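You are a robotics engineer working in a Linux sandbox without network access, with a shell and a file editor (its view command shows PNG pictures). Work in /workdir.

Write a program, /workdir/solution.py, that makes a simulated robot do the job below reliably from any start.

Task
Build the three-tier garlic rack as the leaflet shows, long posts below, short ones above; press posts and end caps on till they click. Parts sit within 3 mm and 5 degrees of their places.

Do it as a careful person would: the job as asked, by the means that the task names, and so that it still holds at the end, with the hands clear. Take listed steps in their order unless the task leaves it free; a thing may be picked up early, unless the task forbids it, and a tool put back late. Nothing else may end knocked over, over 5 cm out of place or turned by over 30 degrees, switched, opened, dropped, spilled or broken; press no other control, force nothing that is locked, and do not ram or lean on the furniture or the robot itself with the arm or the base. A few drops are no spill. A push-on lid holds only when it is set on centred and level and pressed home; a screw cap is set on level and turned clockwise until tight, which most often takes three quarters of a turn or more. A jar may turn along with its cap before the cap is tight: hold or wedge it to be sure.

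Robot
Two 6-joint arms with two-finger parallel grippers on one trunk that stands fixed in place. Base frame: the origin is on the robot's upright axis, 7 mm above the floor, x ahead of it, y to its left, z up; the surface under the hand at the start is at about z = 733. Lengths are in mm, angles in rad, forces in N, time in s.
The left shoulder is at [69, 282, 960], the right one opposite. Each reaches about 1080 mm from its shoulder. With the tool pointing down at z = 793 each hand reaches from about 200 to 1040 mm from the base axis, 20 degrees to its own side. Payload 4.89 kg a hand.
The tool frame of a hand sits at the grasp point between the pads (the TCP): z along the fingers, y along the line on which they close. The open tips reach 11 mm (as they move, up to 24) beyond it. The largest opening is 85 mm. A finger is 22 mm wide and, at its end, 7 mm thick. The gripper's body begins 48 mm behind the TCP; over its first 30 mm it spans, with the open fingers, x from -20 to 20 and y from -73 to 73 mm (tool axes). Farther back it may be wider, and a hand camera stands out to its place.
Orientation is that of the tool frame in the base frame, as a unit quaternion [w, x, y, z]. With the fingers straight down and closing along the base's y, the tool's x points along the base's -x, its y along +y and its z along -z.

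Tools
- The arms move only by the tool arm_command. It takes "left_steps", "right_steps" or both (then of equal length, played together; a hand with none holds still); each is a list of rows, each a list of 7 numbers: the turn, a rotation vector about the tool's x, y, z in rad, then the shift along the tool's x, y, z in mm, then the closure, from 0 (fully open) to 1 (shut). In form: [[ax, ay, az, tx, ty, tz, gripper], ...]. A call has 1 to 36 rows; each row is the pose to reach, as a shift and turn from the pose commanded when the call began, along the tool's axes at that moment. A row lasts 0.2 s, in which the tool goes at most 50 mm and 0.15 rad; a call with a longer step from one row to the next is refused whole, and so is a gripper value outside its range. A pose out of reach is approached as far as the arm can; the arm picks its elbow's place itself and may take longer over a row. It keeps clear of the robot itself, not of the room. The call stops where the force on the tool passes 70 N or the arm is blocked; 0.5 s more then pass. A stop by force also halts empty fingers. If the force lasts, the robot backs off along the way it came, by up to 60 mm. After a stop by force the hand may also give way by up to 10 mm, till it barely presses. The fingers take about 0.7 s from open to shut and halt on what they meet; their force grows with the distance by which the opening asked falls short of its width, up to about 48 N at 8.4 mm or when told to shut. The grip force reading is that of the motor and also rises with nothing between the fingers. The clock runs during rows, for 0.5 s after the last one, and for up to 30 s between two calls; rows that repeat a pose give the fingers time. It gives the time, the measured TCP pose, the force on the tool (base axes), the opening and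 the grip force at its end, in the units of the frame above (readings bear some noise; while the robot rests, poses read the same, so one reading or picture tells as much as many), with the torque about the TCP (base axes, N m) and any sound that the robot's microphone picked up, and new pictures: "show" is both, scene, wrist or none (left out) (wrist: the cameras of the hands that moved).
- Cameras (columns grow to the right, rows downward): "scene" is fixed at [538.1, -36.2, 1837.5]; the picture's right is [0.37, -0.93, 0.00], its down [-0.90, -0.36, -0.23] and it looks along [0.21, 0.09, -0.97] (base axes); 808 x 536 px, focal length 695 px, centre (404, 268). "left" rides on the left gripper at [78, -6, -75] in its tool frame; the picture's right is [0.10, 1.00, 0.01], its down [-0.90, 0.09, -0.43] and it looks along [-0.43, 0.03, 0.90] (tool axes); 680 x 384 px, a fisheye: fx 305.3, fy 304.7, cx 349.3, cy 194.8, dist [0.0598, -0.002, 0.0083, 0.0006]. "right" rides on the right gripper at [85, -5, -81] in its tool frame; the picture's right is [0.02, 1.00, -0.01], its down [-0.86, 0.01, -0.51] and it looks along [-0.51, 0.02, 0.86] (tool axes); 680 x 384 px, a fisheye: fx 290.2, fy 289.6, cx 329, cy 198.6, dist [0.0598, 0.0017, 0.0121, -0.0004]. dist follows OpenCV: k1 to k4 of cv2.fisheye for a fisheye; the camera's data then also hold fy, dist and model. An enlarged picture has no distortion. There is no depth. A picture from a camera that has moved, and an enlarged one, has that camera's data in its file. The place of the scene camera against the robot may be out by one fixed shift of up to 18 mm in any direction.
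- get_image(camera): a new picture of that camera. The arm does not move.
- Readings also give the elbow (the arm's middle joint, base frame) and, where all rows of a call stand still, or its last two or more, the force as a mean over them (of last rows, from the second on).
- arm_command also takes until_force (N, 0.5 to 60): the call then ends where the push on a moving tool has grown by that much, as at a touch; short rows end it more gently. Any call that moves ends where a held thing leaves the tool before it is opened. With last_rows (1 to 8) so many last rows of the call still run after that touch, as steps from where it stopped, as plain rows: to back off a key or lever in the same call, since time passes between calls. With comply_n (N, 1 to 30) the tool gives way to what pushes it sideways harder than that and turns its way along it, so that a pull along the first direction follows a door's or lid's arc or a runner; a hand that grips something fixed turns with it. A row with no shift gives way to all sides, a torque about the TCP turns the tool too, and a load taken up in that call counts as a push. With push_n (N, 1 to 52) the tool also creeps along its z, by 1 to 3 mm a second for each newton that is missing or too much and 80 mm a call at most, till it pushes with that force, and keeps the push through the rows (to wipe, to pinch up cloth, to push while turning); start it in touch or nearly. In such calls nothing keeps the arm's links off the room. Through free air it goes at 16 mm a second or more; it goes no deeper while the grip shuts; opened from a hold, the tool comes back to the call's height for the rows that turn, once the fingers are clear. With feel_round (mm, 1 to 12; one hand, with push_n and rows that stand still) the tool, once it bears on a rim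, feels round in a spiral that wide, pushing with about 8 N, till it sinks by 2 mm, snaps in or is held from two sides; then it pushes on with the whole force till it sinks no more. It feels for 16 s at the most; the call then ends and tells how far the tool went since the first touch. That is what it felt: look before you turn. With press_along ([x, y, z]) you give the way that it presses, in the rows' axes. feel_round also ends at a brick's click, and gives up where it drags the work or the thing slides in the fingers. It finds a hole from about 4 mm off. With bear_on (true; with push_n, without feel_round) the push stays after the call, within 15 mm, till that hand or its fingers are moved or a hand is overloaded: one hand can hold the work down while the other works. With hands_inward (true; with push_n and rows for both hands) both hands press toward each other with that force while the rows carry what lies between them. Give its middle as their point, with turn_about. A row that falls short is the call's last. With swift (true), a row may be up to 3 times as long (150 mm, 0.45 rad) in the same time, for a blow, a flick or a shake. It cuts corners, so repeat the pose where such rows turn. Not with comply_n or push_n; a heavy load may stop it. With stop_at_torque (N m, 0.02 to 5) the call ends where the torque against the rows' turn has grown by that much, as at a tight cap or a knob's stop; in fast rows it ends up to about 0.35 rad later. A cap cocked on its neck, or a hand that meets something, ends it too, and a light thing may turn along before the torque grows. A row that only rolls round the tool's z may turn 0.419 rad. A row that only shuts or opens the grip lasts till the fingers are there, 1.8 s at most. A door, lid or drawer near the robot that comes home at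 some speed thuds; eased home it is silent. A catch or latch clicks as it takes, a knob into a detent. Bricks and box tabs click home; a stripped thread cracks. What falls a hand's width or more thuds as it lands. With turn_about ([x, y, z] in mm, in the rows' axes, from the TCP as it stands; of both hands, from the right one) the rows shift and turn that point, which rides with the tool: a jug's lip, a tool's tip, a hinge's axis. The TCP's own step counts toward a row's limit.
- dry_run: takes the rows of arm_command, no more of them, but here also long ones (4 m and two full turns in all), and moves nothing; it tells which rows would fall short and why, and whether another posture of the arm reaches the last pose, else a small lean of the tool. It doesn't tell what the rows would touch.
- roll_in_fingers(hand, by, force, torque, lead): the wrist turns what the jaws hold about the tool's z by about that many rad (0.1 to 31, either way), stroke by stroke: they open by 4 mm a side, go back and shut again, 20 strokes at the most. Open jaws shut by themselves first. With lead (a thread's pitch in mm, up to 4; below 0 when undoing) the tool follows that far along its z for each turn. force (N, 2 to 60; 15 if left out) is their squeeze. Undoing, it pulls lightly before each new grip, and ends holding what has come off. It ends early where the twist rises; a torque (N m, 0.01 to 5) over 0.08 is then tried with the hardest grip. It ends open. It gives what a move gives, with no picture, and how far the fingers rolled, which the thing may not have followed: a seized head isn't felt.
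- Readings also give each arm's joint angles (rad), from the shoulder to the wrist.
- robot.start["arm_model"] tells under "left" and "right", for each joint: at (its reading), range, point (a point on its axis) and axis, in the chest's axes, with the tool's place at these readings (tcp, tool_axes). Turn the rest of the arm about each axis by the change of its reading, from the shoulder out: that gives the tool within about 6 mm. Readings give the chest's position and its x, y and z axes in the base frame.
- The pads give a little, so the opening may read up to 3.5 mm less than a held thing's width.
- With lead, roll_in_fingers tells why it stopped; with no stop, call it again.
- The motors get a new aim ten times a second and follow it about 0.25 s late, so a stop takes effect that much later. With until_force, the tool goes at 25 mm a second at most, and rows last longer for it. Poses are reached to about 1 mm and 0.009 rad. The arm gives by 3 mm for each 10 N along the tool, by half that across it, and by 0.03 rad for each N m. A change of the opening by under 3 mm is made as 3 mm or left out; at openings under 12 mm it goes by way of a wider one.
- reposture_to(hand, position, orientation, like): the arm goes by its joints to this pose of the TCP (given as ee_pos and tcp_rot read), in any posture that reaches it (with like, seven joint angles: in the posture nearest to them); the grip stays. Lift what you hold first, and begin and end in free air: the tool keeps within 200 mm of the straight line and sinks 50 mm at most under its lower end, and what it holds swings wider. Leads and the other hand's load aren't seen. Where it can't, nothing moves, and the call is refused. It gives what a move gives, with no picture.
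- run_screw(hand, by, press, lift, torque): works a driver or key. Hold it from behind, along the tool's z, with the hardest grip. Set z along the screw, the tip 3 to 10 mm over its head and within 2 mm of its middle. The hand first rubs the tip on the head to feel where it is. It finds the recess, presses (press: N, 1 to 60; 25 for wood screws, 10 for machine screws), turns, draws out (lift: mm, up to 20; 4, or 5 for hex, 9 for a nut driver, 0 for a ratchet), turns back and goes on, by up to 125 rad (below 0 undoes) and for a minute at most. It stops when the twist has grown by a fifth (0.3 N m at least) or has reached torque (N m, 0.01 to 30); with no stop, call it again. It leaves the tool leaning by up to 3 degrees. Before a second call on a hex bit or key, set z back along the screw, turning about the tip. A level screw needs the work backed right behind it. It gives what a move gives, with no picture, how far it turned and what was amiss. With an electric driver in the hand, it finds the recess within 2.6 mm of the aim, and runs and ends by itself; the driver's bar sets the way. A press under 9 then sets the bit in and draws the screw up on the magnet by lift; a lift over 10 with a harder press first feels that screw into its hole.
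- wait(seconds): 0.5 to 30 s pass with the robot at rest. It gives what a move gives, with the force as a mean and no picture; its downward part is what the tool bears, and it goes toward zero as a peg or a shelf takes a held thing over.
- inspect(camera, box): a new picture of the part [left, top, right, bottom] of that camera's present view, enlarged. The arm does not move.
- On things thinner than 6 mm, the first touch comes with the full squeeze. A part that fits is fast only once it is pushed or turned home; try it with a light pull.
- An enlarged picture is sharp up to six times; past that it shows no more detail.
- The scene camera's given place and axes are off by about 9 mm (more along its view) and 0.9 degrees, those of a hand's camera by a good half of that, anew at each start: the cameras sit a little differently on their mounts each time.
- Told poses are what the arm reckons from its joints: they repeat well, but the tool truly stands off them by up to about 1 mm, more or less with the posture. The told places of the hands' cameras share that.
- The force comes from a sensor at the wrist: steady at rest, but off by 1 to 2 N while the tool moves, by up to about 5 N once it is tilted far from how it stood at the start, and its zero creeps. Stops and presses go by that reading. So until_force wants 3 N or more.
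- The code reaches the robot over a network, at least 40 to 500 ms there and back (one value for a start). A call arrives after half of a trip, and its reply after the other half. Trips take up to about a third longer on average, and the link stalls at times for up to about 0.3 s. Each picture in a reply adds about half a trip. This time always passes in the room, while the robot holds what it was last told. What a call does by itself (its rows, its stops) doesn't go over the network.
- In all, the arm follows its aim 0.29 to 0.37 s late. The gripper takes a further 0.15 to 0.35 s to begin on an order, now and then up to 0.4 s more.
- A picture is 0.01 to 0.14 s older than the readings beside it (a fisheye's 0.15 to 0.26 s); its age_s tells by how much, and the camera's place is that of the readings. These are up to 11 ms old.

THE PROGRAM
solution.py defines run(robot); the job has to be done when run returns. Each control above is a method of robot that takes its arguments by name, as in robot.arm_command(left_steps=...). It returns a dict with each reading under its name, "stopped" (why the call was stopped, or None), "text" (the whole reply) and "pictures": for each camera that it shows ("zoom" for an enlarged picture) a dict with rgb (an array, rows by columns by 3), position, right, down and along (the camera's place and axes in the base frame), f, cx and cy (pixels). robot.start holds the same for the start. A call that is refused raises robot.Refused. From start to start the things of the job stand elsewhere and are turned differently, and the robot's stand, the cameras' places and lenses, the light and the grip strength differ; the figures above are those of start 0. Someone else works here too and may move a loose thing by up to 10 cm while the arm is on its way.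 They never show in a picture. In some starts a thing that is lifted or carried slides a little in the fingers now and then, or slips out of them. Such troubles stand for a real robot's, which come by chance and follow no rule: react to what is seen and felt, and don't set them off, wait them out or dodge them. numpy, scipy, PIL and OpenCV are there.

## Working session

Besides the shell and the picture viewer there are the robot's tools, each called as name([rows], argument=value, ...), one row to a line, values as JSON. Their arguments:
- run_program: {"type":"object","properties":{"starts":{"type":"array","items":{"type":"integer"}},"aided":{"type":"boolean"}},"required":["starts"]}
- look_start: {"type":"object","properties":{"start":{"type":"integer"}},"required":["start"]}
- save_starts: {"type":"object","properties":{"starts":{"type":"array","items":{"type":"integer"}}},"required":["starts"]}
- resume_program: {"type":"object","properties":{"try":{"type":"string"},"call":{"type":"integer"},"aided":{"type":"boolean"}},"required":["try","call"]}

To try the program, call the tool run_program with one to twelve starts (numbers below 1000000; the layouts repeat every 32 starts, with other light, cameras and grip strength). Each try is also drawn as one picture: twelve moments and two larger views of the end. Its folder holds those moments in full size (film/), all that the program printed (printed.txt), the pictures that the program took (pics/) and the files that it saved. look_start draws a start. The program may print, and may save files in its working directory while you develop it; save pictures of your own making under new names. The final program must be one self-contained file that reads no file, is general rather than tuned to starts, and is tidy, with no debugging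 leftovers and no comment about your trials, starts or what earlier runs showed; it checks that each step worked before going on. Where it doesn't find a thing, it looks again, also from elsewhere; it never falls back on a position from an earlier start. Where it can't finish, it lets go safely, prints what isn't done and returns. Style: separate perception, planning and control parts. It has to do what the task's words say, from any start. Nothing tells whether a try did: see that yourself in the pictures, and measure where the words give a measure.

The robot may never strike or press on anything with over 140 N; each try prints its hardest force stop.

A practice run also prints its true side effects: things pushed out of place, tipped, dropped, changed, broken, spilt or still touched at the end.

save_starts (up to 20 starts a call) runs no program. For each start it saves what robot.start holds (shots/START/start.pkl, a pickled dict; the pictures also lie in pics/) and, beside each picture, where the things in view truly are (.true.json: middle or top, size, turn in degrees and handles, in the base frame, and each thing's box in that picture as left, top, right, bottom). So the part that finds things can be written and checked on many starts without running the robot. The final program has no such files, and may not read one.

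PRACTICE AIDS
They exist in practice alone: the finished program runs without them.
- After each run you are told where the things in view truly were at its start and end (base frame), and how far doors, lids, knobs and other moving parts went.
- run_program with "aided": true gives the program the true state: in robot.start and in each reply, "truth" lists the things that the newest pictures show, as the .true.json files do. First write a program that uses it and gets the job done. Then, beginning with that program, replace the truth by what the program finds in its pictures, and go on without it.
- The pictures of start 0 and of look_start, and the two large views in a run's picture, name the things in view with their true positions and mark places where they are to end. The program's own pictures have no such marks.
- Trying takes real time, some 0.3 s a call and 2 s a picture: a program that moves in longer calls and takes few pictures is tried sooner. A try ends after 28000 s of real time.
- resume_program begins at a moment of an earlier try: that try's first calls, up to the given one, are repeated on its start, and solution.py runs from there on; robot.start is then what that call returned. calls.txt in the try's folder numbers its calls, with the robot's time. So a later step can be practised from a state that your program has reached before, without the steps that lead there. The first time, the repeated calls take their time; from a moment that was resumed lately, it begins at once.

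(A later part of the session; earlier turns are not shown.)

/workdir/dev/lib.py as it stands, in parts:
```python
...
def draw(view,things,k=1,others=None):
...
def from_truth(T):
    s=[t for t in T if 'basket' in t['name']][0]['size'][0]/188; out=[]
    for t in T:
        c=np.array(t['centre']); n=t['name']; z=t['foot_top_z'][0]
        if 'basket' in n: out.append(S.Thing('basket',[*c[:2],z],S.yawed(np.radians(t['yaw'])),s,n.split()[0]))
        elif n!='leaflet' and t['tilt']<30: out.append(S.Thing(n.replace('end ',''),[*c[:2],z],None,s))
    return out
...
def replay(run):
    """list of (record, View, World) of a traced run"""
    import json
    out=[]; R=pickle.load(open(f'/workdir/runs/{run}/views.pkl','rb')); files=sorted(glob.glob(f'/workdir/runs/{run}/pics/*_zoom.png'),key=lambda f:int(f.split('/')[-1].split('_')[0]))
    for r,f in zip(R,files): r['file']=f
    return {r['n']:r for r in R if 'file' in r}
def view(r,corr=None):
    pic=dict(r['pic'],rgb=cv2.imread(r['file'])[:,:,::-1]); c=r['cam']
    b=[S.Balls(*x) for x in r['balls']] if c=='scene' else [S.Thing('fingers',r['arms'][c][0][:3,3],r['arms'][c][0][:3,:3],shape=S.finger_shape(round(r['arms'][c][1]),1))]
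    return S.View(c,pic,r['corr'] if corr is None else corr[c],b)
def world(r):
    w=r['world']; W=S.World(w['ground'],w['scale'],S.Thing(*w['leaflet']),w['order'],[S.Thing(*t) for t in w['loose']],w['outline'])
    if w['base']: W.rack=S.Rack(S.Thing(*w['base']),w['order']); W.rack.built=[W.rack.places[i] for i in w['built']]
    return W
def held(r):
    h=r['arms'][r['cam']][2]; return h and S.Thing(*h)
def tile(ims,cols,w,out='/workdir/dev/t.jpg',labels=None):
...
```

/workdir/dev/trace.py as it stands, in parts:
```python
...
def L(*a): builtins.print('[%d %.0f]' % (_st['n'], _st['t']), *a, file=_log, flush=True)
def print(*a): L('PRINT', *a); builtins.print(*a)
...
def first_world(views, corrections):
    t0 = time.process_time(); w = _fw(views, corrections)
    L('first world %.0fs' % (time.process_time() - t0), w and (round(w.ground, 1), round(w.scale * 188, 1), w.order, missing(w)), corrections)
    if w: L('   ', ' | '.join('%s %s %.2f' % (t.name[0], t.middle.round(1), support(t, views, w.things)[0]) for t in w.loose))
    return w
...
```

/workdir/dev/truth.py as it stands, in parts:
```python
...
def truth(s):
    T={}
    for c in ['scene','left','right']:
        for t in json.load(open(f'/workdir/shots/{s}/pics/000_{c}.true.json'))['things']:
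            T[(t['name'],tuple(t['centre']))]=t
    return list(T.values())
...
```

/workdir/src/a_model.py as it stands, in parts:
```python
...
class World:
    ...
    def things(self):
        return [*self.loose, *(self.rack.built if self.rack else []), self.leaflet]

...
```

```bash
cd /workdir; cat > dev/lg.sh <<'E'
#!/bin/bash
# lg.sh run [grep args]  compact log
r=$1; shift
sed -e 's/stopped in row \([0-9]*\) (\(left\|right\) hand): the force on the tool changed.*/STOP\1/' -e "s/{'until_force': \([0-9.]*\)}/uf\1/" -e 's/  */ /g' -e 's/\[ /[/g' -e 's/ \]/]/g' -e 's/vs truth/vs/' /workdir/runs/$r/log.txt | cut -c1-${W:-170} | if [ $# -gt 0 ]; then grep "$@"; else cat; fi
E
chmod +x dev/lg.sh; dev/lg.sh 010_start2 -B12 -A3 PRINT
```

```text
[163 406] cmd l uf6.0 [961.7, 67.3, 1049.9] F [1.1, 0.5, 1.8] w 22.8 STOP6
[164 409] cmd l uf28.0 [960.7, 67.6, 1044.5] F [1.1, 0.2, 24.9] w 22.4 snap 
[166 412] CARRY right cap [684. 51. 743.] -> [889. -28. 1019.] seat lean 20/20 camz -0.3 cost 0.3
[169 424] refit table cap True d [-0.2 0.13 0.] tilt [0. 0. 0.] sup [0.88 1.] vs [-0.2 -0.2 1.] tilt 0
[170 431] cmd r uf6.0 [678.4, 48.1, 761.6] F [0.5, -1.0, 0.3] w 39.9 
[173 437] refit free cap True d [-4.15 -0.43 3.59] tilt [-79. -9. -3.] sup [0.51 0.69] vs [-6.3 -0.4 5.5] tilt 0
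[174 437] rack True d [1.36 0.49 1.24] rot [1. 1. 0.] sup [0.98 0.43] vs [-0.6 0.4 -0.1] tilt 0
[174 437] aim [891.13 -27.55 1045.63] w 22.8
[177 442] cmd r uf6.0 [892.0, -27.6, 1061.3] F [-0.3, -1.0, 1.3] w 22.4 STOP3
[179 446] refit free cap True d [-8.2 -1.94 9.66] tilt [-101. 47. -7.] sup [0.49 0.86] vs [-14.6 -2.1 14.9] tilt 14
[180 446] rack False d [0. 0. 0.] rot [0. 0. 0.] sup [0.07 0.4] vs [16.4 19.4 -0.1] tilt 0
[182 453] cmd r uf6.0 [679.0, 48.6, 764.0] F [-0.3, -0.9, 1.0] w 22.0 STOP8
[183 455] PRINT Looking again: the rack isn't where it was.
[199 505] rack False d [0. 0. 0.] rot [0. 0. 0.] sup [0.08 2.87] vs [27.4 17.4 -0.1] tilt 0
[199 505] stock 6s 7 missing {} new []
[199 505] CARRY right cap [690. 56. 743.] -> [828. -48. 1019.] seat lean 10/10 camz -0.2 cost 0.2
[202 522] refit table cap True d [-0.07 0.22 0.] tilt [0. -0. 0.] sup [0.86 1.] vs [-1.2 -0.7 1.] tilt 0
[203 534] cmd r uf6.0 [687.0, 57.0, 760.5] F [0.5, 0.3, 0.3] w 39.1 
[206 540] refit free cap True d [-0.13 -0.08 -0.16] tilt [32. 2. -1.] sup [0.78 0.7] vs [-0.6 0. 0.6] tilt 1
[207 540] rack True d [-0.04 0.1 0.95] rot [0. -1. 3.] sup [0.99 0.35] vs [-0.3 -0.6 -0.1] tilt 0
[207 540] aim [825.03 -47.26 1048.27] w 23.2
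[210 545] cmd r uf6.0 [824.6, -47.4, 1050.0] F [-0.4, 0.0, 1.7] w 23.2 STOP5
[211 548] cmd r uf28.0 [824.3, -47.5, 1044.2] F [-1.2, -1.5, 27.2] w 22.4 
[213 551] cmd r uf40.0 [825.0, -47.0, 1044.5] F [-0.7, 0.0, 3.6] w 22.0 STOP9
[214 554] cmd r uf52.0 [825.6, -47.9, 1043.7] F [-1.2, 0.3, 3.4] w 22.4 STOP9
[214 554] PRINT no click
[215 555] CARRY left cap [726. -47. 743.] -> [849. 167. 1019.] seat lean 10/10 camz -0.2 cost 0.2
[218 567] refit table cap True d [-0.4 0.35 0.] tilt [0. -0. 0.] sup [0.92 1.] vs [-1. 0. 1.] tilt 0
[219 579] cmd l uf6.0 [724.6, -44.7, 761.0] F [1.0, -0.4, 1.2] w 39.5 
--
[223 585] rack True d [-0.76 0.15 1.02] rot [-0. -1. 22.] sup [1. 0.52] vs [-0. -0.4 -0.1] tilt 0
[223 585] aim [847.57 166.87 1043.13] w 22.8
[226 590] cmd l uf6.0 [847.0, 166.6, 1058.7] F [1.3, -0.4, 0.3] w 22.4 STOP3
[228 592] refit free cap True d [-0.2 1.8 -0.28] tilt [177. -104. -22.] sup [0.51 0.75] vs [-3.5 1.7 4.2] tilt 12
[229 592] rack True d [-0.14 0.33 1.37] rot [-0. -1. 1.] sup [1. 0.52] vs [-0.2 -0.1 -0.1] tilt 0
[229 592] aim [843.36 167.9 1043.84] w 22.4
[232 597] cmd l uf6.0 [843.0, 168.0, 1057.3] F [1.3, 0.5, 3.8] w 22.4 STOP3
[234 599] refit free cap False d [0. 0. 0.] tilt [0. 0. 0.] sup [0.39 0.75] vs [-4.4 2.7 3.8] tilt 4
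[235 599] rack True d [-0.18 -0.03 1.03] rot [-2. -0. -0.] sup [0.95 0.54] vs [-0.3 -0.2 -0.1] tilt 0
[235 599] aim [843.21 167.93 1043.33] w 22.4
[238 604] cmd l uf6.0 [843.9, 168.8, 1057.4] F [1.0, 0.0, 2.3] w 22.4 STOP3
[240 611] cmd l uf6.0 [724.1, -45.2, 761.2] F [0.8, 0.2, 2.4] w 22.4 STOP8
[241 613] PRINT Looking again: the cap doesn't go onto its place.
[257 664] rack True d [-0.01 0.18 1.54] rot [-6. 1. -1.] sup [0.85 2.56] vs [-0.3 0. -0.1] tilt 0
[257 664] stock 1s 7 missing {} new []
[257 664] CARRY left cap [706. -8. 743.] -> [737. 100. 1019.] seat lean 10/10 camz -0.2 cost 0.1
--
[269 702] cmd l uf6.0 [734.5, 100.9, 1050.7] F [1.0, 0.0, 1.7] w 22.4 STOP6
[270 705] cmd l uf28.0 [734.9, 100.6, 1043.0] F [-0.9, 1.2, 26.9] w 22.4 snap 
[272 707] CARRY left cap [723. -45. 743.] -> [845. 168. 1019.] seat lean 10/10 camz -0.2 cost 0.2
[274 711] refit table cap True d [-0.39 -0.11 0.] tilt [0. -0. 0.] sup [0.9 1.] vs [-1. 0. 1.] tilt 0
[275 722] cmd l uf6.0 [720.4, -44.4, 760.4] F [1.8, -0.2, 0.3] w 39.5 
[278 729] refit free cap True d [-1.52 0.23 0.72] tilt [16. -15. -0.] sup [0.54 0.71] vs [-1.7 -0.2 2.3] tilt 0
[279 729] rack True d [0.5 -0.14 1.19] rot [1. 0. 1.] sup [0.98 0.46] vs [-0.5 -0.1 -0.1] tilt 0
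[279 729] aim [844.08 168.29 1047.88] w 23.2
[282 734] cmd l uf6.0 [844.4, 168.7, 1050.1] F [1.1, -0.2, 1.6] w 23.2 STOP5
[283 736] cmd l uf28.0 [844.3, 168.4, 1043.4] F [0.6, 0.5, 28.6] w 23.2 
[285 739] cmd l uf40.0 [845.1, 168.7, 1043.3] F [0.7, -0.7, 3.4] w 23.2 STOP8
[286 742] cmd l uf52.0 [845.5, 169.3, 1043.2] F [0.6, -0.6, 4.6] w 23.2 STOP9
[286 742] PRINT no click
[288 749] PRINT []
```

```bash
cd /workdir && for s in 3 13 16; do echo == $s; W=150 dev/lg.sh 010_start$s -B5 -A2 PRINT; done
```

```text
== 3
[89 224] cmd l uf6.0 [833.7, 249.4, 862.1] F [1.0, -0.5, 0.3] w 20.7 STOP6
[90 226] cmd l uf28.0 [834.7, 248.7, 861.0] F [1.5, -0.9, 1.0] w 20.7 snap STOP6
[91 228] CARRY right yellow basket [858. -234. 763.] -> [878. 151. 870.] seat lean 30/30 camz -0.5 cost 0.6
[94 239] refit table yellow basket True d [-0.84 0.21 -0.] tilt [-0. -0. 0.] sup [0.91 0.83] vs [-0. 0.9 0.2] tilt 0
[95 245] cmd r uf6.0 [925.8, -267.2, 781.5] F [0.7, 0.5, 0.2] w 26.9 STOP22
[95 245] PRINT Looking again: the fingers met something on the way to the yellow basket.
[111 294] rack True d [0.2 0.45 0.02] rot [1. -0. 1.] sup [0.92 5.28] vs [-0.2 0.4 0.2] tilt 0
[111 294] refit table yellow basket False d [0. 0. 0.] tilt [0. 0. 0.] sup [0.05 1.73] vs [-64. -40.1 0.2] tilt 0
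--
[224 560] refit free cap False d [0. 0. 0.] tilt [0. 0. 0.] sup [0.05 0.94] vs [-13.2 3.7 -12.1] tilt 33
[225 560] rack True d [-0.2 0.01 1.89] rot [1. -3. -0.] sup [0.96 0.4] vs [1. -0.7 -1.8] tilt 0
[225 560] aim [923.12 47.19 1058.82] w 22.3
[228 565] cmd l uf6.0 [923.5, 47.1, 1050.7] F [4.1, -2.6, 3.8] w 22.3 
[230 573] cmd l uf6.0 [740.7, 213.7, 765.2] F [2.1, -0.4, 0.5] w 22.3 STOP8
[231 575] PRINT Looking again: the cap doesn't go onto its place.
[247 625] rack True d [-1.13 0.96 0.91] rot [2. 1. 5.] sup [0.9 3.03] vs [-0.1 0.3 -1.8] tilt 0
[247 625] stock 1s 7 missing {} new []
--
[279 714] refit free cap True d [-0.45 0.08 -0.27] tilt [24. 4. -0.] sup [0.84 0.69] vs [0.2 0.3 -0.4] tilt 0
[280 714] rack True d [0.4 0.69 1.02] rot [1. -2. 2.] sup [0.98 0.44] vs [0.5 0. -1.8] tilt 0
[280 714] aim [774.27 139.32 1051.55] w 23.2
[283 720] cmd l uf6.0 [774.0, 139.4, 1053.6] F [0.3, -1.2, 1.9] w 23.2 STOP6
[284 722] cmd l uf28.0 [774.2, 139.6, 1051.9] F [-0.1, -0.8, 2.7] w 23.2 snap STOP7
[286 729] PRINT []
== 13
[105 286] aim [1027.03 -92.61 979.39] w 21.1
[108 292] cmd r uf6.0 [1026.8, -92.5, 981.1] F [1.6, 0.4, -0.3] w 21.1 STOP7
[109 294] cmd r uf28.0 [1026.5, -92.6, 981.1] F [-1.0, 0.3, 2.6] w 21.1 STOP7
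[110 297] cmd r uf40.0 [1026.1, -93.4, 979.7] F [1.7, 0.9, 2.4] w 21.1 snap STOP9
[111 299] CARRY left short post [879. 75. 780.] -> [939. 60. 924.] seat lean 30/30 camz -0.5 cost 0.4
[113 312] PRINT Looking again: the left hand didn't get there (out of reach).
[129 362] rack True d [-0.22 -0.68 0.77] rot [-2. -1. -3.] sup [0.93 4.37] vs [0.3 -0.5 -1.1] tilt 0
[129 362] stock 2s 7 missing {} new []
--
[225 619] refit free cap False d [0. 0. 0.] tilt [0. 0. 0.] sup [0.36 0.7] vs [-0. -0.7 -0.5] tilt 0
[226 619] rack True d [0.59 -0.36 1.39] rot [1. -1. 1.] sup [0.99 0.45] vs [0.3 0.1 -2.3] tilt 0
[226 619] aim [912.12 -158.68 1064.45] w 23.2
[229 625] cmd r uf6.0 [912.2, -158.5, 1065.8] F [0.6, -0.1, -0.1] w 23.2 STOP6
[230 627] cmd r uf28.0 [911.4, -158.7, 1064.4] F [0.2, 0.3, 1.7] w 23.2 snap STOP7
[232 635] PRINT []
== 16
[140 306] refit table yellow basket True d [0.15 0.43 0.] tilt [-0. 0. -0.] sup [1. 0.96] vs [0.9 -0. -1.] tilt 0
[141 312] cmd r uf6.0 [917.3, -531.4, 770.4] F [0.4, -0.2, 0.4] w 26.4 
[144 320] refit free yellow basket False d [0. 0. 0.] tilt [0. 0. 0.] sup [0.33 0.23] vs [0.5 1.2 -0.7] tilt 0
[145 320] rack False d [0. 0. 0.] rot [0. 0. 0.] sup [0.84 0.12] vs [0.4 -0.5 -1.5] tilt 0
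[147 328] cmd r uf6.0 [917.1, -532.1, 770.3] F [0.4, -0.2, 0.3] w 4.0 STOP9
[148 330] PRINT Looking again: the rack isn't where it was.
[164 375] rack True d [0.47 0.67 0.86] rot [-0. -0. 0.] sup [0.94 4.53] vs [0.8 0.1 -1.5] tilt 0
[164 375] stock 2s 7 missing {} new []
--
[179 423] cmd r uf6.0 [814.7, -82.7, 766.2] F [-0.4, 0.2, 1.7] w 38.0 
[182 429] refit free cap True d [-2.3 -2. 2.17] tilt [-96. -34. -5.] sup [0.69 0.72] vs [-3.1 -1.6 2.3] tilt 0
[183 429] rack True d [2.23 0.17 1.78] rot [-1. -1. -0.] sup [1. 0.42] vs [1.7 0.2 -2.] tilt 0
[183 429] aim [987.31 -119. 1036.21] w 21.3
[187 438] cmd r uf6.0 [813.5, -81.5, 767.3] F [-0.2, -0.2, 2.5] w 21.3 STOP8
[188 440] PRINT Looking again: the right hand didn't get there (out of reach).
[204 486] rack True d [-0.94 -0.12 1.08] rot [-1. -0. -1.] sup [0.97 3.43] vs [0.8 0.1 -2.] tilt 0
[204 486] stock 1s 7 missing {} new []
--
[214 513] cmd r uf6.0 [985.5, -119.6, 1047.4] F [0.0, -0.9, 1.1] w 21.3 STOP4
[216 515] refit free cap True d [-10.37 -7.72 9.65] tilt [-316. -91. -55.] sup [0.6 0.96] vs [-14.3 -9.3 11.3] tilt 3
[217 515] rack True d [0.47 1.03 1.53] rot [-1. 0. -3.] sup [1. 0.39] vs [1.1 0.2 -2.] tilt 0
[217 515] aim [1002.27 -109.53 1022.98] w 21.3
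[220 523] cmd r uf6.0 [811.7, -82.0, 767.0] F [-0.2, -0.1, 2.7] w 21.3 STOP8
[221 525] PRINT Looking again: the right hand didn't get there (out of reach).
[237 571] rack True d [-0.55 -0.04 0.97] rot [-1. 4. -1.] sup [0.91 3.41] vs [0.6 0.2 -2.] tilt 0
[237 571] stock 1s 7 missing {} new []
--
[276 667] cmd r uf6.0 [766.4, -101.4, 765.1] F [-0.4, -0.1, 1.0] w 38.0 
[279 673] refit free cap True d [-0.82 -0.8 0.76] tilt [19. 21. -0.] sup [0.87 0.71] vs [-0.3 0.3 -0.4] tilt 0
[280 673] rack True d [-0.36 1.21 1.06] rot [1. -2. -4.] sup [0.99 0.51] vs [0.7 0.4 -2.] tilt 0
[280 673] aim [865.66 -279.67 1035.56] w 22.0
[283 677] cmd r uf6.0 [865.5, -279.7, 1036.4] F [-1.8, -1.0, -0.5] w 22.0 snap STOP5
[285 684] PRINT []
```

```bash
cd /workdir && W=150 dev/lg.sh 010_start11 -B4 -A2 PRINT | head -24; echo == 12; W=150 dev/lg.sh 010_start12 | tail -42; echo; grep -h "refit free cap" runs/010*/log.txt runs/009*/log.txt | sed 's/  */ /g' | cut -c1-130 | head -0
```

```text
[166 435] refit free cap True d [-8.9 -8.07 7.98] tilt [-188. -61. -20.] sup [0.62 0.85] vs [-10.3 -8.9 8.] tilt 0
[167 435] rack True d [0.58 0.97 0.22] rot [1. -1. 1.] sup [1. 0.29] vs [1.1 0.9 -1.5] tilt 0
[167 435] aim [957.27 -40.64 1053.01] w 23.1
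[170 444] cmd r uf6.0 [792.9, 45.8, 775.6] F [0.9, -0.9, 0.7] w 23.1 STOP9
[171 446] PRINT Looking again: the right hand didn't get there (out of reach).
[188 497] rack True d [-0.65 -0.95 1.08] rot [-2. -1. -2.] sup [0.98 2.69] vs [0.5 0. -1.5] tilt 0
[188 497] stock 1s 7 missing {} new []
[188 497] CARRY right cap [801. 48. 757.] -> [951. -46. 1032.] seat lean 30/30 camz -0.5 cost 0.6
[190 506] refit table cap False d [0. 0. 0.] tilt [0. 0. 0.] sup [1. 0.18] vs [1.1 -0. 0.] tilt 0
[190 506] PRINT Looking again: the cap isn't where it was.
[207 556] rack True d [-0.11 0.01 1.13] rot [-2. 1. -0.] sup [0.97 2.67] vs [0.4 0. -1.5] tilt 0
[207 556] stock 1s 7 missing {} new []
[207 556] CARRY right cap [801. 48. 757.] -> [951. -46. 1032.] seat lean 30/30 camz -0.5 cost 0.6
[209 565] refit table cap False d [0. 0. 0.] tilt [0. 0. 0.] sup [0. 0.] vs [1.2 -0.1 0.] tilt 0
[209 565] PRINT Looking again: the cap isn't where it was.
[226 616] rack True d [0.08 0.05 1.05] rot [-1. -1. 1.] sup [0.98 2.69] vs [0.5 0.1 -1.5] tilt 0
[226 616] stock 1s 7 missing {} new []
[226 616] CARRY right cap [801. 48. 757.] -> [951. -46. 1032.] seat lean 30/30 camz -0.5 cost 0.6
[228 625] refit table cap False d [0. 0. 0.] tilt [0. 0. 0.] sup [1. 0.18] vs [1.1 -0. 0.] tilt 0
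[228 625] PRINT Looking again: the cap isn't where it was.
[245 675] rack True d [-0.13 0.11 1.09] rot [-0. 1. -0.] sup [0.96 2.67] vs [0.3 0.2 -1.5] tilt 0
[245 675] stock 1s 7 missing {} new []
[245 675] CARRY right cap [801. 48. 757.] -> [951. -46. 1032.] seat lean 30/30 camz -0.5 cost 0.6
[247 684] refit table cap False d [0. 0. 0.] tilt [0. 0. 0.] sup [0. 0.] vs [1.1 0.1 0.] tilt 0
== 12
[92 242] CARRY right short post [851. -158. 748.] -> [933. -95. 895.] seat lean 0/90 camz -1.0 cost 2.0
[95 254] refit table short post True d [0. -1.03 0.] tilt [-0. 0. 0.] sup [0.96 1.] vs [-0.1 0.2 1.1] tilt 90
[96 260] cmd r uf6.0 [854.1, -157.2, 765.7] F [-0.3, 0.4, 0.4] w 34.3 
[99 270] refit free short post True d [-48.41 -23.87 -17.41] tilt [-358. -59. -68.] sup [0.52 0.45] vs [-59.6 -25.7 -18.] tilt 0
[100 270] rack True d [-0.7 -0.94 1.27] rot [-1. -0. 35.] sup [0.84 0.47] vs [-1.8 -0.1 -0.4] tilt 0
[100 270] aim [984.23 -74.58 933.89] w 18.5
[103 277] cmd r uf6.0 [984.6, -74.2, 924.2] F [2.1, 1.0, -1.9] w 18.5 
[105 279] refit free short post False d [0. 0. 0.] tilt [0. 0. 0.] sup [0.05 0.56] vs [-62.7 -26.2 5.4] tilt 21
[106 279] rack True d [2.2 0.42 1.28] rot [3. 1. -36.] sup [1. 0.38] vs [0.4 0.3 -0.4] tilt 0
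[106 279] aim [983.2 -75.1 933.49] w 18.5
[109 285] cmd r uf6.0 [983.6, -74.8, 923.6] F [2.1, 0.6, -1.6] w 18.5 
[111 288] refit free short post False d [0. 0. 0.] tilt [0. 0. 0.] sup [0.06 0.56] vs [-63.1 -25.9 6.9] tilt 22
[112 288] rack True d [-0.2 0.18 1.41] rot [3. 1. 0.] sup [1. 0.38] vs [0.2 0.5 -0.4] tilt 0
[112 288] aim [983.19 -75.36 933.64] w 18.5
[115 294] cmd r uf6.0 [983.0, -75.5, 923.4] F [2.2, 0.7, -1.7] w 18.5 
[117 302] cmd r uf6.0 [853.5, -155.3, 765.7] F [-0.3, 1.0, 0.5] w 18.5 STOP8
[118 304] PRINT Looking again: the short post doesn't go onto its place.
[134 353] rack True d [-0.4 0.64 0.48] rot [0. -0. 2.] sup [0.9 4.89] vs [-0.2 1.1 -0.4] tilt 0
[134 353] stock 2s 7 missing {} new []
[134 353] CARRY right short post [850. -157. 748.] -> [934. -95. 895.] seat lean 0/90 camz -1.0 cost 2.0
[136 362] refit table short post True d [-0.19 -0.46 0.] tilt [-0. 1. 0.] sup [1. 1.] vs [0.2 -0.3 1.1] tilt 90
[137 369] cmd r uf6.0 [853.0, -156.0, 766.0] F [0.4, 0.4, 0.2] w 35.3 
[140 378] refit free short post False d [0. 0. 0.] tilt [0. 0. 0.] sup [0.12 0.58] vs [0. -0.3 0.3] tilt 0
[141 378] rack True d [-4.28 -1.96 1.14] rot [-1. -0. 48.] sup [0.94 0.46] vs [-4.5 -0.8 -0.4] tilt 0
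[141 378] aim [917.73 -101.56 932.27] w 18.5
[144 384] cmd r uf6.0 [917.3, -101.7, 932.7] F [1.7, 1.1, -2.9] w 18.5 snap STOP6
[145 386] CARRY right short post [772. -12. 771.] -> [830. -54. 895.] seat lean 10/10 camz -0.2 cost 0.0
[147 392] refit table short post True d [0.5 -0.41 0.] tilt [0. -0. 0.] sup [1. 1.] vs [0.8 -0.3 -0.1] tilt 0
[148 400] cmd r uf6.0 [771.7, -12.1, 784.4] F [0.7, 0.8, 0.1] w 34.3 
[151 405] refit free short post True d [0.03 0.09 0.67] tilt [-62. -4. -2.] sup [0.61 0.44] vs [-1.5 -0.5 0.6] tilt 0
[152 405] rack True d [4.96 1.59 0.11] rot [-1. -1. -47.] sup [1. 0.49] vs [0.5 0.8 -0.4] tilt 0
[152 405] aim [835.14 -49.06 941.05] w 18.5
[155 411] cmd r uf6.0 [834.8, -48.5, 943.5] F [0.6, 0.3, 1.4] w 18.5 STOP5
[156 414] cmd r uf28.0 [837.3, -48.9, 942.2] F [-0.6, 0.6, 2.7] w 18.5 snap STOP7
[157 415] CARRY right short post [1067. -118. 748.] -> [917. -170. 748.] aside lean 50/35 camz 0.6 cost 3.8
[160 427] refit table short post True d [0.42 -0.82 0.] tilt [-2. -0. 0.] sup [1. 1.] vs [0.4 0.7 1.1] tilt 90
[161 436] cmd r uf6.0 [1061.1, -119.9, 761.5] F [1.8, 0.4, -0.7] w 85.1 
[163 440] PRINT Looking again: the fingers didn't close on the short post.
[180 494] rack True d [3.97 0.96 0.54] rot [-0. -0. 2.] sup [0.92 4.3] vs [0.5 0.7 -0.4] tilt 0
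[180 494] refit free short post False d [0. 0. 0.] tilt [0. 0. 0.] sup [0.02 2.88] vs [101.7 -45.4 -1.1] tilt 0
[180 494] stock 4s 7 missing {} new [('short post', array([1069., -111., 748.]), array([-0.08, 1. , 0.]))]
[182 510] PRINT ['short post', 'red basket', 'cap', 'cap', 'cap', 'cap']
```

```bash
cd /workdir/dev && cat > t2.py <<'E'
from lib import *
sel=[('010_start2',[173,206,222,278,159]),('010_start11',[166]),('010_start16',[182,210,279]),('010_start12',[99,140,151]),('010_start13',[225]),('010_start3',[212,279])]
ims=[];lab=[]
for run,ns in sel:
    R=replay(run)
    for n in ns:
        if n not in R: print(run,n,'none',[k for k in R if abs(k-n)<6]); continue
        r=R[n]; v=view(r); h=held(r)
        ims.append(draw(v,[h])); lab.append(f'{run[4:]} {n}')
tile(ims,5,380,labels=lab)
E
python t2.py
```

```text
(no output)
```

View /workdir/dev/t.jpg

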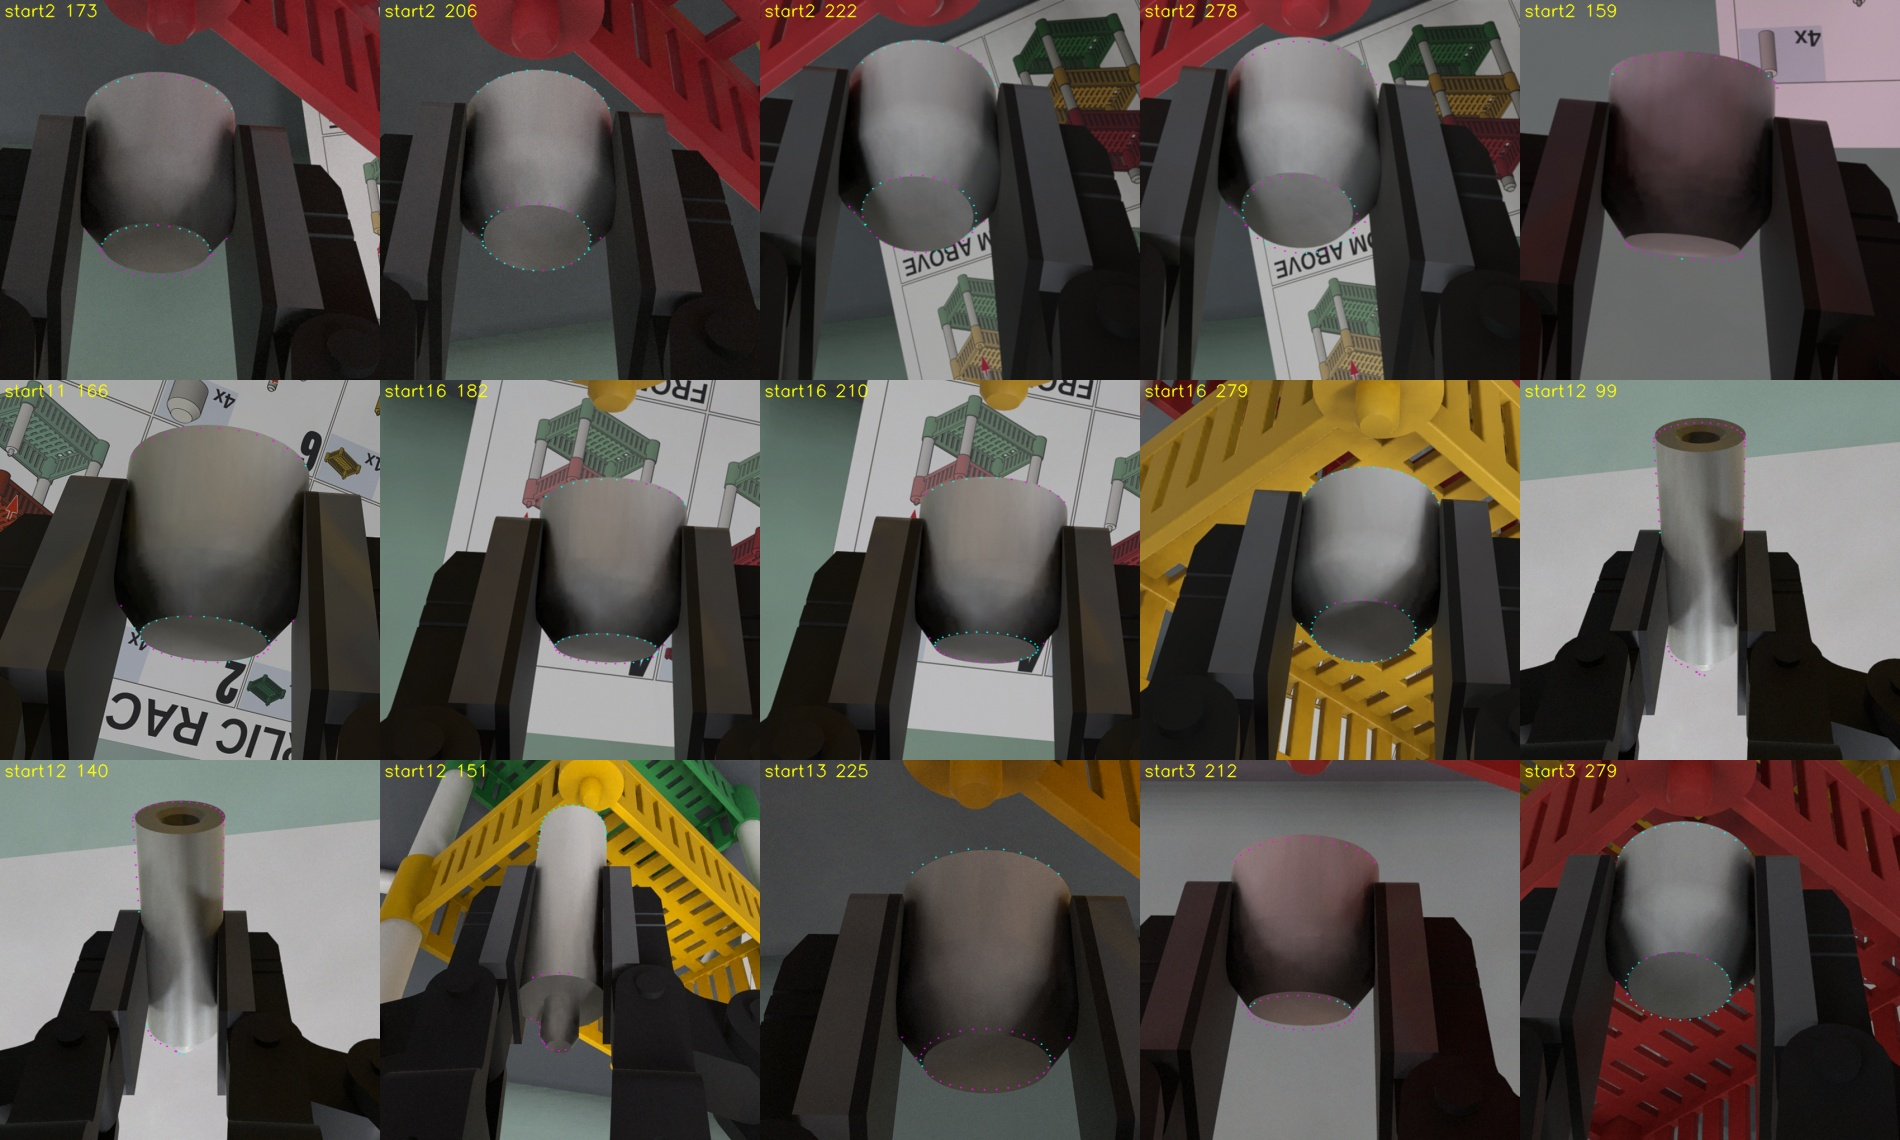

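```bash
cd /workdir/dev && cat truth.py; cat > t3.py <<'E'
import re,glob,sys
from truth import *
for f in sorted(glob.glob('/workdir/runs/%s*/log.txt'%sys.argv[1])):
    s=int(f.split('start')[1].split('/')[0]); L=open(f).read().split('\n')
    i=[k for k,l in enumerate(L) if 'first world' in l][-1]
    g,w=re.findall(r'float64\(([\d.]+)\)',L[i])[:2]
    T=[t for t in truth(s) if 'basket' in t['name']][0]
    print(s,'ground err %.1f scale err %.2f%%'%(float(g)-T['foot_top_z'][0],100*(float(w)/T['size'][0]-1)),T['size'],T['foot_top_z'], re.sub(' +',' ',L[i].split('{})')[1])[:230])
E
python t3.py 010; sed -n 112,114p ../runs/010_start13/calls.txt | cut -c1-600; grep -n -A1 "^ *16[89]\|^ *168" ../runs/010_start11/calls.txt | cut -c1-400
```

```text
import json,pickle,numpy as np
def truth(s):
    T={}
    for c in ['scene','left','right']:
        for t in json.load(open(f'/workdir/shots/{s}/pics/000_{c}.true.json'))['things']:
            T[(t['name'],tuple(t['centre']))]=t
    return list(T.values())
def load(s): return pickle.load(open(f'/workdir/shots/{s}/start.pkl','rb'))
11 ground err 0.0 scale err 0.10% [199.0, 151.0, 55.0] [746.0, 801.0]  {'scene': array([ 8.45, 3.92, -18.61, -0. , -0.01, 0. ]), 'left': array([-0.37, 3.18, -5.43, -0. , 0.01, -0. ]), 'right': array([-1.49, 5.29, 11.62, 0.01, -0. , 0. ])}
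12 ground err 0.4 scale err 0.11% [175.0, 133.0, 48.0] [738.0, 787.0]  {'scene': array([-18.05, -2.76, -4.68, 0. , 0.01, -0. ]), 'left': array([-1.03, -6.42, -1.57, -0. , -0.01, -0. ]), 'right': array([ 4.18, 0.35, -9.41, 0. , -0. , 0. ])}
13 ground err -1.0 scale err 0.05% [203.0, 155.0, 56.0] [743.0, 799.0]  {'scene': array([ 3.1 , -12.52, 9.24, -0.01, 0.02, 0. ]), 'left': array([ 1.48, -1.24, -10.79, 0. , 0.01, 0.01]), 'right': array([-3.77, 0.06, 10.06, 0. , -0.01, -0. ])}
16 ground err -0.9 scale err -0.16% [188.0, 143.0, 52.0] [738.0, 790.0]  {'scene': array([ 4.13, 4.97, -9.42, 0.01, 0. , -0. ]), 'left': array([ 1.6 , 0.13, 3.3 , 0. , 0. , -0. ]), 'right': array([ -1.83, -2.63, -10.57, 0. , -0.01, -0. ])}
2 ground err 0.9 scale err -0.20% [200.0, 152.0, 55.0] [731.0, 786.0]  {'scene': array([ 2.4 , -12.75, -4.23, -0.02, -0. , -0.01]), 'left': array([ 2.51, 5.2 , 0.52, 0.01, -0.01, -0. ]), 'right': array([ 1.98, -0.26, -7.02, -0. , 0. , -0. ])}
3 ground err -0.2 scale err -0.45% [200.0, 152.0, 55.0] [736.0, 791.0]  {'scene': array([-14.97, -4.3 , -14.07, -0.02, 0.01, -0. ]), 'left': array([ 4.18, 0.15, -11.31, 0. , 0.01, -0. ]), 'right': array([ 1.08, 1.19, -0.88, 0. , -0. , -0.01])}
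112 306.0 s arm_command
113 311.8 s arm_command
114 317.8 s arm_command
168:168 437.0 s arm_command
169:169 441.7 s arm_command
170-170 444.1 s arm_command
```

```bash
cd /workdir/dev && cat > t4.py <<'E'
import re,glob,sys,numpy as np
np.set_printoptions(suppress=True,precision=1)
for f in sorted(glob.glob('/workdir/runs/%s*/log.txt'%sys.argv[1])):
    first=False
    for l in open(f):
        if 'CARRY' in l: first=True; c=l
        if 'refit free' in l and first:
            first=False
            v=[np.array(x.split(),float) for x in re.findall(r'\[([-\d. e]+)\]',l)]
            if len(v)<5: continue
            n,d,t,s,vs=v[:5]; h={'long':47,'short':35,'cap':10}.get(l.split()[4],26)
            pr=vs-d-h*t/1000; tilt=int(l.split()[-1])
            if np.abs(pr).max()>1.8 or tilt>1 or ('basket' in l and (s[0]<.85 or np.abs(t).max()>15)): print(f.split('/')[3],int(n[0]),l.split()[4],'prior err',pr,'tilt',tilt,'fit err',vs,'ft',t,'sup',s,c.split('lean')[1].strip())
E
python t4.py 0
```

```text
009_start0 75 yellow prior err [-0.5  0.4  2. ] tilt 0 fit err [-0.3 -0.   1.1] ft [ -3. -12.  -0.] sup [1.  0.3] 10/10 camz -0.2 cost 0.0
009_start0 110 short prior err [0.3 0.9 2.8] tilt 1 fit err [0.1 0.8 1. ] ft [-1. -1. -0.] sup [0.8 0.5] 0/0 camz -0.0 cost 0.0
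009_start0 158 cap prior err [-0.9  0.6  1.9] tilt 1 fit err [-1.1  0.2  0.4] ft [ 19. -23.  -1.] sup [0.9 0.7] 10/10 camz -0.2 cost 0.1
009_start0 183 cap prior err [-0.4  1.2  2. ] tilt 0 fit err [-0.8  0.7  1.2] ft [25. 19. -1.] sup [0.8 0.7] 10/10 camz -0.2 cost 0.1
010_start11 82 red prior err [-0.2  0.3  0.4] tilt 0 fit err [-0.2  0.3  0.4] ft [0. 0. 0.] sup [0.7 0.1] 0/0 camz -0.0 cost 0.0
010_start11 118 short prior err [ 1.9 -0.4  0.3] tilt 0 fit err [ 0.1 -0.1  0.3] ft [ 9.  5. -0.] sup [0.6 0.6] 30/30 camz -0.5 cost 0.5
010_start11 131 short prior err [0.1 0.8 0.9] tilt 90 fit err [-6.   7.  -0.8] ft [  9.   9. -27.] sup [0.6 0.8] 40/40 camz -0.6 cost 0.3
010_start11 154 yellow prior err [ 0.6 -0.4 -0.2] tilt 1 fit err [ 0.6 -0.4 -0.2] ft [0. 0. 0.] sup [0.5 0.2] 30/30 camz -0.5 cost 0.5
010_start12 75 yellow prior err [0.4 0.2 0.6] tilt 0 fit err [0.4 0.2 0.6] ft [0. 0. 0.] sup [0.1 0.2] 20/20 camz -0.3 cost 0.3
010_start12 180 short prior err [101.7 -45.4  -1.1] tilt 0 fit err [101.7 -45.4  -1.1] ft [0. 0. 0.] sup [0.  2.9] 50/35 camz 0.6 cost 3.8
010_start13 31 green prior err [ 0.3 -0.1  0.1] tilt 0 fit err [ 0.3 -0.1  0.1] ft [0. 0. 0.] sup [0.8 0.1] 10/10 camz -0.2 cost 0.4
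010_start13 176 yellow prior err [ 1.4  0.1 -0.5] tilt 0 fit err [ 1.4  0.1 -0.5] ft [0. 0. 0.] sup [0.1 0.2] 20/20 camz -0.3 cost 0.4
010_start16 32 long prior err [ 2.2  0.7 -1.3] tilt 0 fit err [ 1.2  0.6 -0.5] ft [-4. -4. -0.] sup [0.5 0.7] 30/30 camz -0.5 cost 0.3
010_start16 80 red prior err [ 2.9  0.3 -0.9] tilt 0 fit err [1.9 0.8 0.3] ft [-9. -2. -0.] sup [0.8 0.4] 40/40 camz -0.6 cost 1.0
010_start16 144 yellow prior err [ 0.5  1.2 -0.7] tilt 0 fit err [ 0.5  1.2 -0.7] ft [0. 0. 0.] sup [0.3 0.2] 0/0 camz 0.0 cost 0.0
010_start2 75 yellow prior err [-0.7  0.7  0.8] tilt 0 fit err [-0.7  0.7  0.8] ft [0. 0. 0.] sup [0.4 0.2] 20/20 camz -0.3 cost 0.4
010_start2 124 short prior err [ 0.6 -1.3  1.9] tilt 90 fit err [ 0.3 -1.4  1.2] ft [ 0.  1. -9.] sup [0.6 0.7] 25/10 camz -0.2 cost 2.0
010_start2 134 short prior err [ 0.  -1.4  2.6] tilt 0 fit err [-0.3 -0.9  1. ] ft [ 7.  2. -0.] sup [1.  0.8] 40/50 camz 0.8 cost 0.7
010_start2 148 red prior err [-0.3  0.2  1.3] tilt 0 fit err [-0.3  0.2  1.3] ft [0. 0. 0.] sup [0.5 0.1] 10/10 camz -0.2 cost 0.1
010_start2 173 cap prior err [-1.4  0.1  1.9] tilt 0 fit err [-6.3 -0.4  5.5] ft [-79.  -9.  -3.] sup [0.5 0.7] 20/20 camz -0.3 cost 0.3
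010_start2 265 cap prior err [ 0.2 -0.6  2. ] tilt 0 fit err [-0.5 -0.8  0.6] ft [36. -5. -1.] sup [0.8 0.7] 10/10 camz -0.2 cost 0.1
010_start3 117 yellow prior err [0.2 0.6 0.7] tilt 0 fit err [0.2 0.6 0.7] ft [0. 0. 0.] sup [0.6 0.2] 20/20 camz -0.3 cost 0.4
```

```bash
cd /workdir/dev && cat > t2.py <<'E'
from lib import *
sel=[('010_start11',[82,83,154,155]),('010_start12',[75,76]),('010_start13',[176,177]),('010_start16',[80,81,144,145]),('010_start2',[148,149]),('010_start11',[190,209]),('010_start12',[141,160])]
ims=[];lab=[]
for run,ns in sel:
    R=replay(run)
    for n in ns:
        if n not in R: print(run,n,'none',[k for k in R if abs(k-n)<6]); continue
        r=R[n]; v=view(r); h=held(r); w=world(r)
        ims.append(draw(v,([h] if h else [])+w.things[:-1])); lab.append(f'{run[4:]} {n}')
tile(ims,6,330,labels=lab)
E
python t2.py
```

```text
(no output)
```

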